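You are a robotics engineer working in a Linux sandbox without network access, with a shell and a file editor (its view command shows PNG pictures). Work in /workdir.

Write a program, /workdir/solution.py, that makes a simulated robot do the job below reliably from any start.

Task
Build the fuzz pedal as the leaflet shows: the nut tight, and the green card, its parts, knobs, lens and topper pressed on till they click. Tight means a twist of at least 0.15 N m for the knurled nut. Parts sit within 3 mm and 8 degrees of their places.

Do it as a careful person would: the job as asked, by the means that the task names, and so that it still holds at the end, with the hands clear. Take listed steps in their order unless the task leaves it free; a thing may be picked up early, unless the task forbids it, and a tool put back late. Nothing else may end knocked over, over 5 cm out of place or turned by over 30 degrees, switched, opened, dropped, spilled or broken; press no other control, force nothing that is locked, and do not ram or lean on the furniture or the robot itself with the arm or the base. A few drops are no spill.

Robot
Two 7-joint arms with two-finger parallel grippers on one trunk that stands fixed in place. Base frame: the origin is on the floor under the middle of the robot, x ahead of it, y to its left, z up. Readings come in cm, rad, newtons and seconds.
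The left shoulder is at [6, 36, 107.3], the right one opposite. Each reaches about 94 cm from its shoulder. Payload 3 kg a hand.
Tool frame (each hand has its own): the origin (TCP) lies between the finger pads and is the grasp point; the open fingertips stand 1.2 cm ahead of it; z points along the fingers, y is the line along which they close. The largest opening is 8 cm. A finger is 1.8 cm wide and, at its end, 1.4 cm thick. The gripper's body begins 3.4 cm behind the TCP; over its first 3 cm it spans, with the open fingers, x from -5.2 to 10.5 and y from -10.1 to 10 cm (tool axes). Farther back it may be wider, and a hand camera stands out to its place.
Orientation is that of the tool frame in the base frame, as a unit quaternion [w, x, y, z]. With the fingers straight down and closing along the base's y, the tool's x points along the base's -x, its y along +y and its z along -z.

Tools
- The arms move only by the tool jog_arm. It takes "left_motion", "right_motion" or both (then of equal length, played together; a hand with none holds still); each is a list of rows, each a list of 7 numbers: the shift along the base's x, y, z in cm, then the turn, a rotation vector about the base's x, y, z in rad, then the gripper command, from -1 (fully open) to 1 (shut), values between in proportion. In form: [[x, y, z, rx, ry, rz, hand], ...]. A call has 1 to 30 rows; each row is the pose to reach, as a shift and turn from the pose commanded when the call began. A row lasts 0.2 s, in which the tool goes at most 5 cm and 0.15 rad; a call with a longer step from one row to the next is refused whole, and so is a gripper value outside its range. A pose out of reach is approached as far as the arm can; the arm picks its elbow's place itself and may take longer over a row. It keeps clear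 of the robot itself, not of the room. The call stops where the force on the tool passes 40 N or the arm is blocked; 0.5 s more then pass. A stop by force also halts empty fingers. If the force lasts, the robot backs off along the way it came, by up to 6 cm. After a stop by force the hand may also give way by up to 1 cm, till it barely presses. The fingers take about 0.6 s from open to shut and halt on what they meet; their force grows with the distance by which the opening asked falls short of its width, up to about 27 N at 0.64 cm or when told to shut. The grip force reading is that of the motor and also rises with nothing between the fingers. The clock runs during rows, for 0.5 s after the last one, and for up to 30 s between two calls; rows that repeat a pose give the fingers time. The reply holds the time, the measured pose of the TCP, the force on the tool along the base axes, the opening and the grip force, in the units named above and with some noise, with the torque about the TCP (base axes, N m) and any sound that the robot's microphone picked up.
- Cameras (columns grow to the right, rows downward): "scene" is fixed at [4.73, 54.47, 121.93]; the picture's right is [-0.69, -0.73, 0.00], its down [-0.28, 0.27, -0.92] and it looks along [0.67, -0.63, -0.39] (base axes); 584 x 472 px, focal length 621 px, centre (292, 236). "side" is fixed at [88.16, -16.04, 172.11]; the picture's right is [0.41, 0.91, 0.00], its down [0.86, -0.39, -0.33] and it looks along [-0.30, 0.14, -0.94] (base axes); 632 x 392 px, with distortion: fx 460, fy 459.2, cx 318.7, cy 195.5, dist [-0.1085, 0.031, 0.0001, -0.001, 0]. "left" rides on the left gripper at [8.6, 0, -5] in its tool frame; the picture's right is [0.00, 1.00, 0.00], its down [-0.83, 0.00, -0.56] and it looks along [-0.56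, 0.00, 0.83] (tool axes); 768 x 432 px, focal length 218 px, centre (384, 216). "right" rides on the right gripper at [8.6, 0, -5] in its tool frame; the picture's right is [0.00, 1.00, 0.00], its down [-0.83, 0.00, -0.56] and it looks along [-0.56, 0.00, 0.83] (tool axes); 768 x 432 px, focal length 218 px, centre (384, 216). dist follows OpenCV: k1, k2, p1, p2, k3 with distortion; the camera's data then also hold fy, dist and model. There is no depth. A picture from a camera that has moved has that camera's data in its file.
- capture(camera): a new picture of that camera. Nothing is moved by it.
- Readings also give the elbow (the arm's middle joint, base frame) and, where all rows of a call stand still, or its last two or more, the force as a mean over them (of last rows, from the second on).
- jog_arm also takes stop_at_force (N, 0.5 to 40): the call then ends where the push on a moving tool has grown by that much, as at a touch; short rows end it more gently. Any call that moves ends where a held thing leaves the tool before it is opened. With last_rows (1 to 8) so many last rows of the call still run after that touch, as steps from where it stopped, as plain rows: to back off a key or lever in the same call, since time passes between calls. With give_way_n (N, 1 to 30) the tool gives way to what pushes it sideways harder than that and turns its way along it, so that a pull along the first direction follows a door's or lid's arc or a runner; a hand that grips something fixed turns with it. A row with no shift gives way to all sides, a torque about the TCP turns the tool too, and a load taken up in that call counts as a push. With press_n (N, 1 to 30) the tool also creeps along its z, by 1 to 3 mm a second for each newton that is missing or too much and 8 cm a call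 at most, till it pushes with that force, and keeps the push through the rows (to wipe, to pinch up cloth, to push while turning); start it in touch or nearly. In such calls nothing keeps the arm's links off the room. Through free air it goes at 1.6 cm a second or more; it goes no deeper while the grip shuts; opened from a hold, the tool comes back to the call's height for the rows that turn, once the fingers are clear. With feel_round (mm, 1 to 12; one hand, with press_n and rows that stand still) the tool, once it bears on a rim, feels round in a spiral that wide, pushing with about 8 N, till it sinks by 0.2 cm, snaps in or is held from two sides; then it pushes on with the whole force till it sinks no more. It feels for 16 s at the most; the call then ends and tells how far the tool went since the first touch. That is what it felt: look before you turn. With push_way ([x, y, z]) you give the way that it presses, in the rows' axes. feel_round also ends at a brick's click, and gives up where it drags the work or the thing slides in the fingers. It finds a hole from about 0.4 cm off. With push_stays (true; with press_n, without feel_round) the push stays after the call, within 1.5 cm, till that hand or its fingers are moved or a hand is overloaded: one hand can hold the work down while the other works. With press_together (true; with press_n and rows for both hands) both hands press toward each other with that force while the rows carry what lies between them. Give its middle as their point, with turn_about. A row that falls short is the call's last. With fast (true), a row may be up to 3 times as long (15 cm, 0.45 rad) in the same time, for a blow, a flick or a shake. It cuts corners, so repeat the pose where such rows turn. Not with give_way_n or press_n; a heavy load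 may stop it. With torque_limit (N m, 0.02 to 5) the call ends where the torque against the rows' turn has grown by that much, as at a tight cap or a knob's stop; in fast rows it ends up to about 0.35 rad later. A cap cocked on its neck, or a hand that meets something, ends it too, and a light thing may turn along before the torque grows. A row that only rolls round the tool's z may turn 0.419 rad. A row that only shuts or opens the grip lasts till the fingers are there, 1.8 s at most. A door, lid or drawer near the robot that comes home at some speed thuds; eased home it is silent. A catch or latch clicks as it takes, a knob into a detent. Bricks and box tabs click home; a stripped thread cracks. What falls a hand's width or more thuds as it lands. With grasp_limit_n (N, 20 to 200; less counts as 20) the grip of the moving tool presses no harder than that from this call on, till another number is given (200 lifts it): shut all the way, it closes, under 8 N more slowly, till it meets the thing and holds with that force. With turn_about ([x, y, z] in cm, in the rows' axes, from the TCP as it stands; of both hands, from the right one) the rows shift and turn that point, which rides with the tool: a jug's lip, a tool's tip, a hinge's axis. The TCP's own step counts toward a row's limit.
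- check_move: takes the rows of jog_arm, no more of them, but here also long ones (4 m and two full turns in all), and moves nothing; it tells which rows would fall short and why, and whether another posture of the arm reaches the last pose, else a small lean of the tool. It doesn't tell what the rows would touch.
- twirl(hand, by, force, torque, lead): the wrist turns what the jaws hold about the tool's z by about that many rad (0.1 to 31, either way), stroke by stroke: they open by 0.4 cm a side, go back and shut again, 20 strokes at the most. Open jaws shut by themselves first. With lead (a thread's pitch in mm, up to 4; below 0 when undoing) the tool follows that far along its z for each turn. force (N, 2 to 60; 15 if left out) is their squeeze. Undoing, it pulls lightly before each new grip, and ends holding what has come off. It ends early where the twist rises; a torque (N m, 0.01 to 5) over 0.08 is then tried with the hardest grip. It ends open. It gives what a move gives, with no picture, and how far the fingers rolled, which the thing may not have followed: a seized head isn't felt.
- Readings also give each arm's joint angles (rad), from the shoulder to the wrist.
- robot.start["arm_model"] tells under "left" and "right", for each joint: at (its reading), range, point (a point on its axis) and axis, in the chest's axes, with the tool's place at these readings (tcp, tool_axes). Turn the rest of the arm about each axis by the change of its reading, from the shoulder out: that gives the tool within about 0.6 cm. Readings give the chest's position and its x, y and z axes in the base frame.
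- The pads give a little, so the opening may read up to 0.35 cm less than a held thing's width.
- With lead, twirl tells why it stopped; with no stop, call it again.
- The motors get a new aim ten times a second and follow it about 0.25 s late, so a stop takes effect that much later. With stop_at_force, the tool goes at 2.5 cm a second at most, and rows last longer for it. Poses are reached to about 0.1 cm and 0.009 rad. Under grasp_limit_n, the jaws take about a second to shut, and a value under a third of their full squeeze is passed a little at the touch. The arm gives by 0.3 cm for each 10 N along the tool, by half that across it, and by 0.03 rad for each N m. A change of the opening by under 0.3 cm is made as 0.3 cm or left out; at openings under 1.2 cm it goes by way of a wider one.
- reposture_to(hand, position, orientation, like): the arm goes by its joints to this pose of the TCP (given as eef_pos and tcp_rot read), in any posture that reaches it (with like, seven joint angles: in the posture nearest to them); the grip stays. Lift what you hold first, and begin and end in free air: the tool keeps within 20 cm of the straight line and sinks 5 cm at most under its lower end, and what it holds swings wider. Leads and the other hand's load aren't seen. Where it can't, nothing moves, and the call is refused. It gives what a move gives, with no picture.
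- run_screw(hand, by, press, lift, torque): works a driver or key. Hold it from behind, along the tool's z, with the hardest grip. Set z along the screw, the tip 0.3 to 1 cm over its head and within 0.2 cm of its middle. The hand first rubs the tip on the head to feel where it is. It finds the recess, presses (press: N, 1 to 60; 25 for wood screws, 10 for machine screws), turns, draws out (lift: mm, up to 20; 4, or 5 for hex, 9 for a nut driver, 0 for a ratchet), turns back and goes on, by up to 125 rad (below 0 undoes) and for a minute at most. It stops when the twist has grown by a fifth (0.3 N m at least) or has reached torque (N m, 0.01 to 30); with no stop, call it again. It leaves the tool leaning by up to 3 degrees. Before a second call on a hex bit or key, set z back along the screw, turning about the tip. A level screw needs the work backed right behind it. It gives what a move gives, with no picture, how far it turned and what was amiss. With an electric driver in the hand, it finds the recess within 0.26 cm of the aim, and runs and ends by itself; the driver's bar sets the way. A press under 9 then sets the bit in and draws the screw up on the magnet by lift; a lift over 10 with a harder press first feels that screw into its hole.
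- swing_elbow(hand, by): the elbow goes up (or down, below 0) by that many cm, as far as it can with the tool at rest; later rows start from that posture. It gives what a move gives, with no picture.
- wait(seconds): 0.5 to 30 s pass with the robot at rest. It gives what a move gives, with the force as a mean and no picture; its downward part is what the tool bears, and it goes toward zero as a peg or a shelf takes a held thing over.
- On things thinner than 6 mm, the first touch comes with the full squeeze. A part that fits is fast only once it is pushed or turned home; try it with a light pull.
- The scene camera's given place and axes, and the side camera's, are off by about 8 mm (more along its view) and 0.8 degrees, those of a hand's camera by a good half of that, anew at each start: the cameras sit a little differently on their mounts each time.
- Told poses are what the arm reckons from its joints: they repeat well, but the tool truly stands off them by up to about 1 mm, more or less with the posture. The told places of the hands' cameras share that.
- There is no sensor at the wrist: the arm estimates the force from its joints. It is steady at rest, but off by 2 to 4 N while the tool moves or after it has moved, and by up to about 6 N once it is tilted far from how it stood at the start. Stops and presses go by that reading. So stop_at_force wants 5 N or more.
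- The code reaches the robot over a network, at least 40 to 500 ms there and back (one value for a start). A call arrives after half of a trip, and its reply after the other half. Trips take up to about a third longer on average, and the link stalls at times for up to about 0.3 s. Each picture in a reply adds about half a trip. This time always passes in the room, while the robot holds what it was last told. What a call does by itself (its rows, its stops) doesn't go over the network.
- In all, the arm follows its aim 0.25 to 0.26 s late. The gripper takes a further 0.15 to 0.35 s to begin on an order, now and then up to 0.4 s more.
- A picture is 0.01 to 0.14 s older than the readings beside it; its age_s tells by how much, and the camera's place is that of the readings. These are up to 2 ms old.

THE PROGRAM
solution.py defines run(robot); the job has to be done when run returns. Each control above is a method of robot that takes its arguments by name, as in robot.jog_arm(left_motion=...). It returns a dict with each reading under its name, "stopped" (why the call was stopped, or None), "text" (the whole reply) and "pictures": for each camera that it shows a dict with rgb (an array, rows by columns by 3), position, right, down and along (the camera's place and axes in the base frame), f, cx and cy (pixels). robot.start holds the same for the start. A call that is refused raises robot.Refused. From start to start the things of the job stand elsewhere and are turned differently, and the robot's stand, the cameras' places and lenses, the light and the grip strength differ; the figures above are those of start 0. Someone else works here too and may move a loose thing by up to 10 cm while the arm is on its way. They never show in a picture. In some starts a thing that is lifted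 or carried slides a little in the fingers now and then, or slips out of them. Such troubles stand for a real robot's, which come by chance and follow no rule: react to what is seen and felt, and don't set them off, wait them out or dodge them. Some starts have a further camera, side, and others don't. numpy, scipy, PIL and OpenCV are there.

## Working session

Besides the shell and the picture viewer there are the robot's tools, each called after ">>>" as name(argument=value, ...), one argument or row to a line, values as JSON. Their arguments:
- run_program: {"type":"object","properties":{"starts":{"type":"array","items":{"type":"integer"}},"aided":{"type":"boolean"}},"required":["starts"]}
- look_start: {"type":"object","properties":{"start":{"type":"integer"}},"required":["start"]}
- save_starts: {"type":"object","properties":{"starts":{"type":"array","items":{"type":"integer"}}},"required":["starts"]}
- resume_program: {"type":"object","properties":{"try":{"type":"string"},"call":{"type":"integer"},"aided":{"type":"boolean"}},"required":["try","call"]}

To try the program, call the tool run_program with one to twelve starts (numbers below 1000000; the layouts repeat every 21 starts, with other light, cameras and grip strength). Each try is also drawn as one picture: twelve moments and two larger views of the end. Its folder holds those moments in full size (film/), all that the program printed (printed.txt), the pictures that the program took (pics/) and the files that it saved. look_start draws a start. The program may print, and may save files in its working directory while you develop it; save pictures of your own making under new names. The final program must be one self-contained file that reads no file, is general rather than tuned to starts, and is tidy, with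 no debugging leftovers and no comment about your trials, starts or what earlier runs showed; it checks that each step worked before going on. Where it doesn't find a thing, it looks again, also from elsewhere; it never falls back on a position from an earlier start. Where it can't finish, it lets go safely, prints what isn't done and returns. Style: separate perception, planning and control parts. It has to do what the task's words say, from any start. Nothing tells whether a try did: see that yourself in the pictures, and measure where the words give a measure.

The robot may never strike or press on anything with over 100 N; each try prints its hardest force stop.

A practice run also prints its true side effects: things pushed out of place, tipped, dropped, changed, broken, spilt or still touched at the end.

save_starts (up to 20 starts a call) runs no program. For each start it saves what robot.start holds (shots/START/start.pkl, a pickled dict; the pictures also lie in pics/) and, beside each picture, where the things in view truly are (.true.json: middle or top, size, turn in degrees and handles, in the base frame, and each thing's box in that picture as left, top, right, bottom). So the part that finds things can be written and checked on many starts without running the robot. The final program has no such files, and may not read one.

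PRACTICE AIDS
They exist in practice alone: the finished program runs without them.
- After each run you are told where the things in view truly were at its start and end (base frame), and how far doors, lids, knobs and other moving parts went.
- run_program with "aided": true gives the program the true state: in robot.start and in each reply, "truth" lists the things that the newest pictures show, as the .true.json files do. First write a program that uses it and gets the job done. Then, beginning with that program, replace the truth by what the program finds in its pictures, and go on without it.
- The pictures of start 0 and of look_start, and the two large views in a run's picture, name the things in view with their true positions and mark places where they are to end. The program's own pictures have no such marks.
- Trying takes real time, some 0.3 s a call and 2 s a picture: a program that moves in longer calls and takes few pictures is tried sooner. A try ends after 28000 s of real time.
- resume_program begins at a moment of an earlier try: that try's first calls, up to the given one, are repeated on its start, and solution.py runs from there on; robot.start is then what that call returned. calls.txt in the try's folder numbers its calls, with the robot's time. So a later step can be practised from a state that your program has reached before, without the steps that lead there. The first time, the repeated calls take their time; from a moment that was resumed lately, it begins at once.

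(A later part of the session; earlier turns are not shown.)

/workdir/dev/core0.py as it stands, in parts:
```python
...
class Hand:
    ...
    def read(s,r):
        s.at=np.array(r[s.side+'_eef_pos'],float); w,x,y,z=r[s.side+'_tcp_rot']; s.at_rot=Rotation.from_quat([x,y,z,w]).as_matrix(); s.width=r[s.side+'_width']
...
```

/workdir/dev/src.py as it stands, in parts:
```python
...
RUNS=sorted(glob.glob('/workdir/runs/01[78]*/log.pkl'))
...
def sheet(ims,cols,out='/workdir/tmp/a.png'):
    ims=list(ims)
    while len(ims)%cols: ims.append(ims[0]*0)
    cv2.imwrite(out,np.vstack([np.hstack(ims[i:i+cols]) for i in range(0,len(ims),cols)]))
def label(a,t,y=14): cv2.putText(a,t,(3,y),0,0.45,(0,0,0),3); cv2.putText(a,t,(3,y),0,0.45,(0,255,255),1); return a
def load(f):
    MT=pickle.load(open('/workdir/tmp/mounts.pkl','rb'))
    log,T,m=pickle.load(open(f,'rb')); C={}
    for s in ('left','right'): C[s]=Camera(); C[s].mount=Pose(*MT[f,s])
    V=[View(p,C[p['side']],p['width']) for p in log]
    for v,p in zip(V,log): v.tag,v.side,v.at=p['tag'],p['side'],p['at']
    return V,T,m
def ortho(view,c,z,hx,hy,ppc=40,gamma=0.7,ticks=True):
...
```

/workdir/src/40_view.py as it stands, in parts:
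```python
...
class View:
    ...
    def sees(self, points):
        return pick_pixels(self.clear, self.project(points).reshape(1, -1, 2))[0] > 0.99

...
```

View /workdir/tmp/a.png

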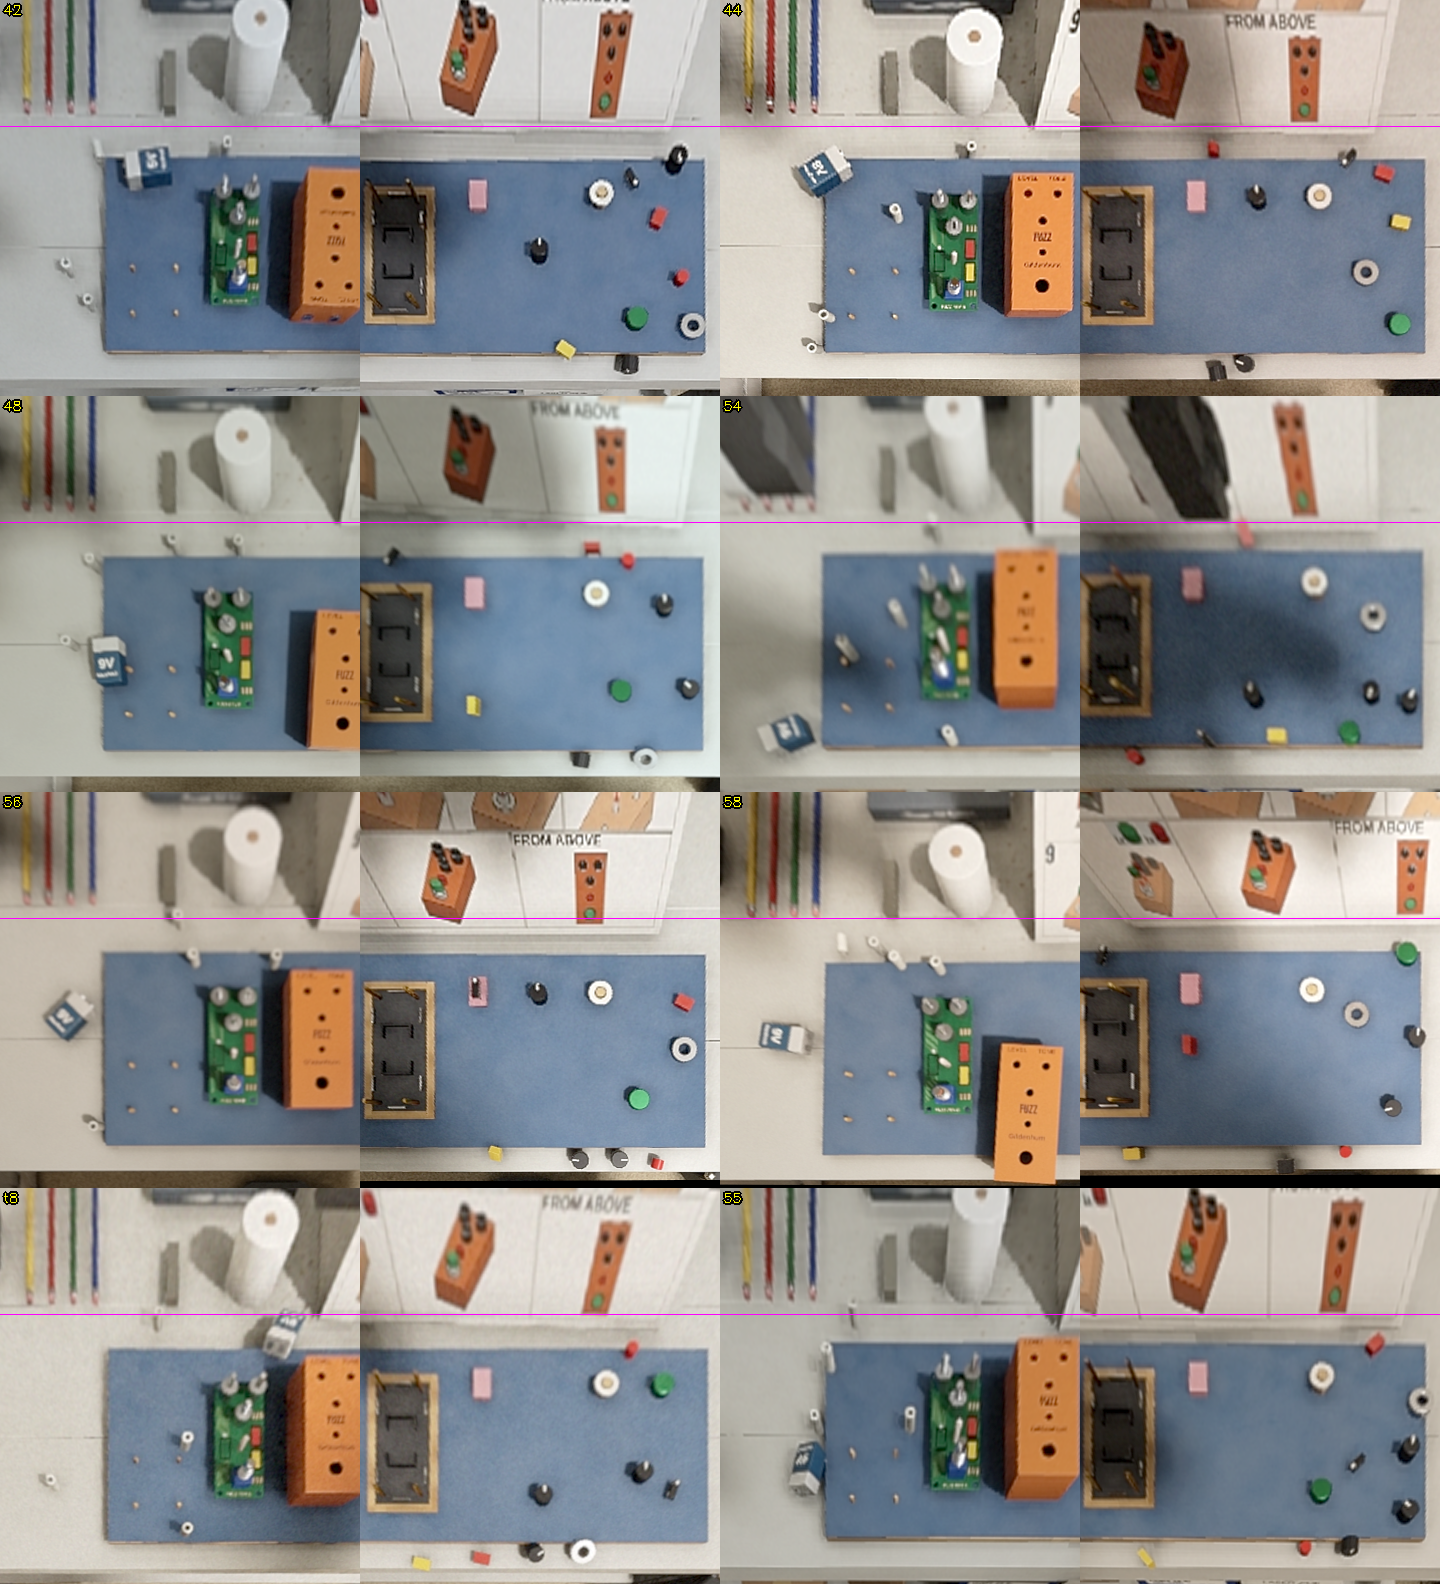

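```bash
cd /workdir && cat > tmp/t.py <<'E'
exec(open('/workdir/dev/src.py').read())
V,T,m=load('/workdir/runs/018_start43/log.pkl')
ims=[(255*(V[i].raw[::-1,::-1,::-1]/255.)**.8).astype(np.uint8) for i in (7,4,25,29)]
sheet(ims,2)
E
python tmp/t.py
```

```text
(no output)
```

View /workdir/tmp/a.png

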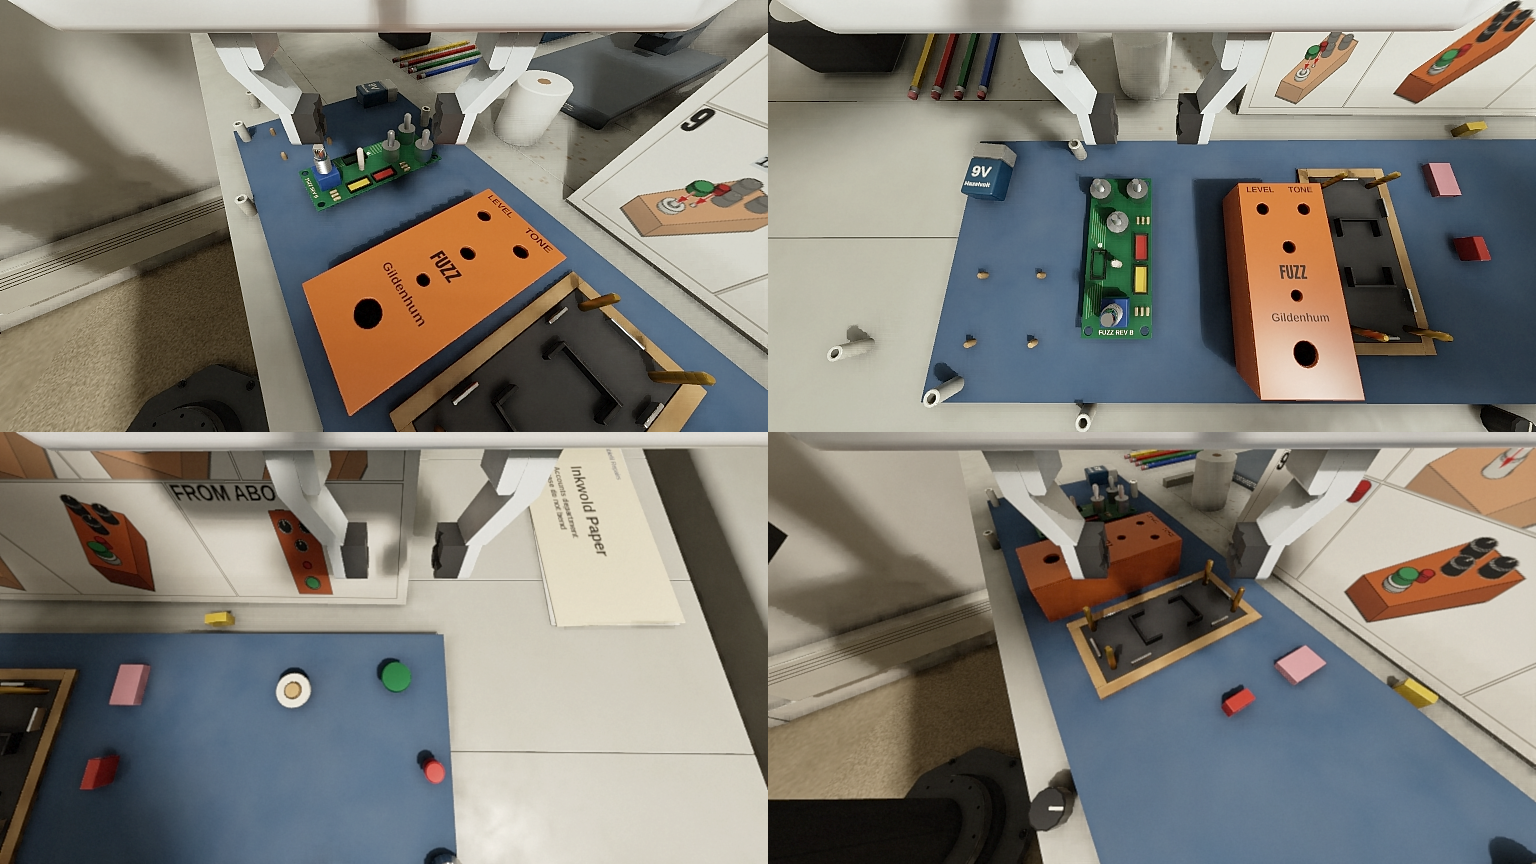

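```bash
cd /workdir && cat > tmp/t.py <<'E'
exec(open('/workdir/dev/src.py').read())
ims=[]
for f in RUNS[2:14:3]+RUNS[0:1]+RUNS[12:13]:
    V,T,m=load(f)
    row=[]
    for i in [i for i,v in enumerate(V) if v.side=='right' and v.tag=='survey'][1::3]:
        row.append(label(ortho(V[i],m+[14,-20,0],75,4,13,28,0.8),f"{f[-10:-8]} {(V[i].eye.pos-m).round(0)} {m}"))
    ims+=row
sheet(ims,2)
E
python tmp/t.py
```

```text
(no output)
```

View /workdir/tmp/a.png

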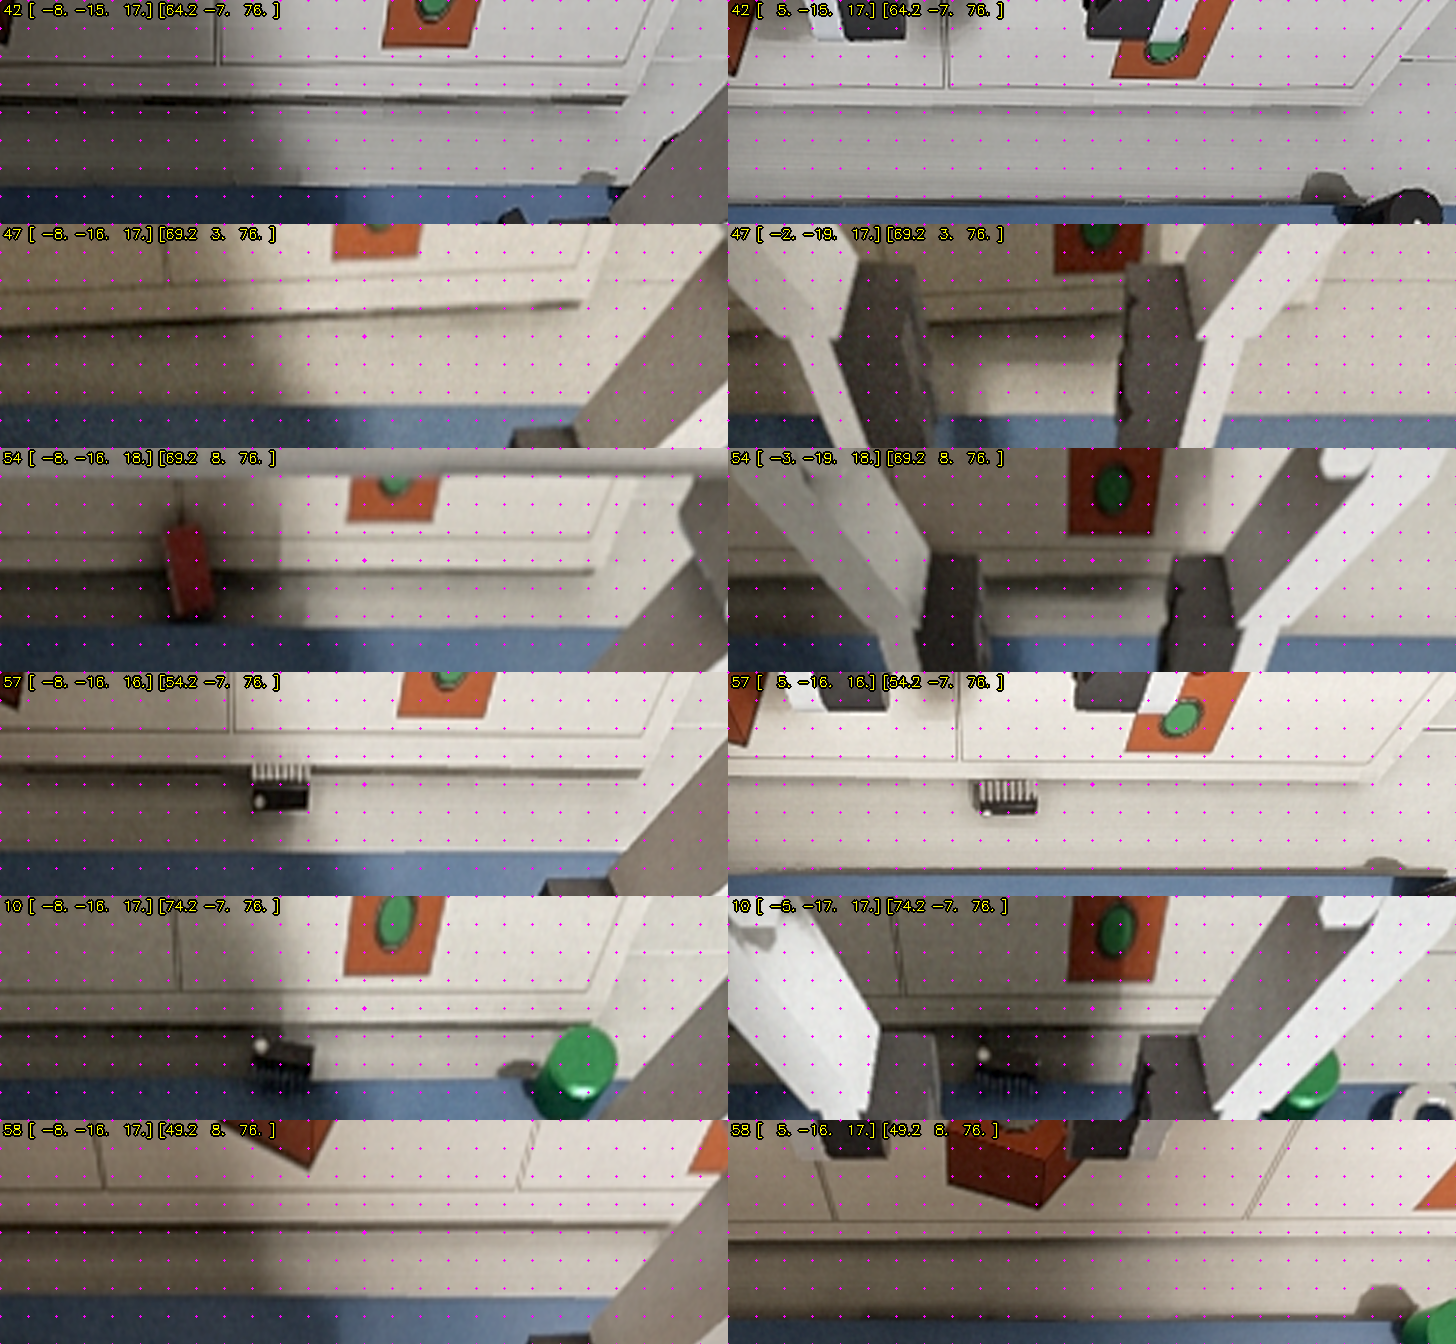

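```bash
cd /workdir
cat > tmp/t.py <<'E'
exec(open('/workdir/dev/src.py').read())
V,T,m=load('/workdir/runs/018_start57/log.pkl')
def best(c,n,side=None):
    return sorted([v for v in V if v.sees(np.array([c]))[0]],key=lambda v:np.linalg.norm(v.eye.pos-c))[:n]
ims=[]
for c,h in ((m+[-4.6,27,0],4),(m+[6.2,-8.5,.6],2),(m+[5.8,-21.5,.9],2),(m+[0,19.2,0],8)):
    ims+=[label(ortho(v,c,c[2],h,h,190/h,0.7),str((v.eye.pos-c).round(1))) for v in best(c,7)[::2]]
sheet(ims,4)
E
python tmp/t.py
```

```text
(no output)
```

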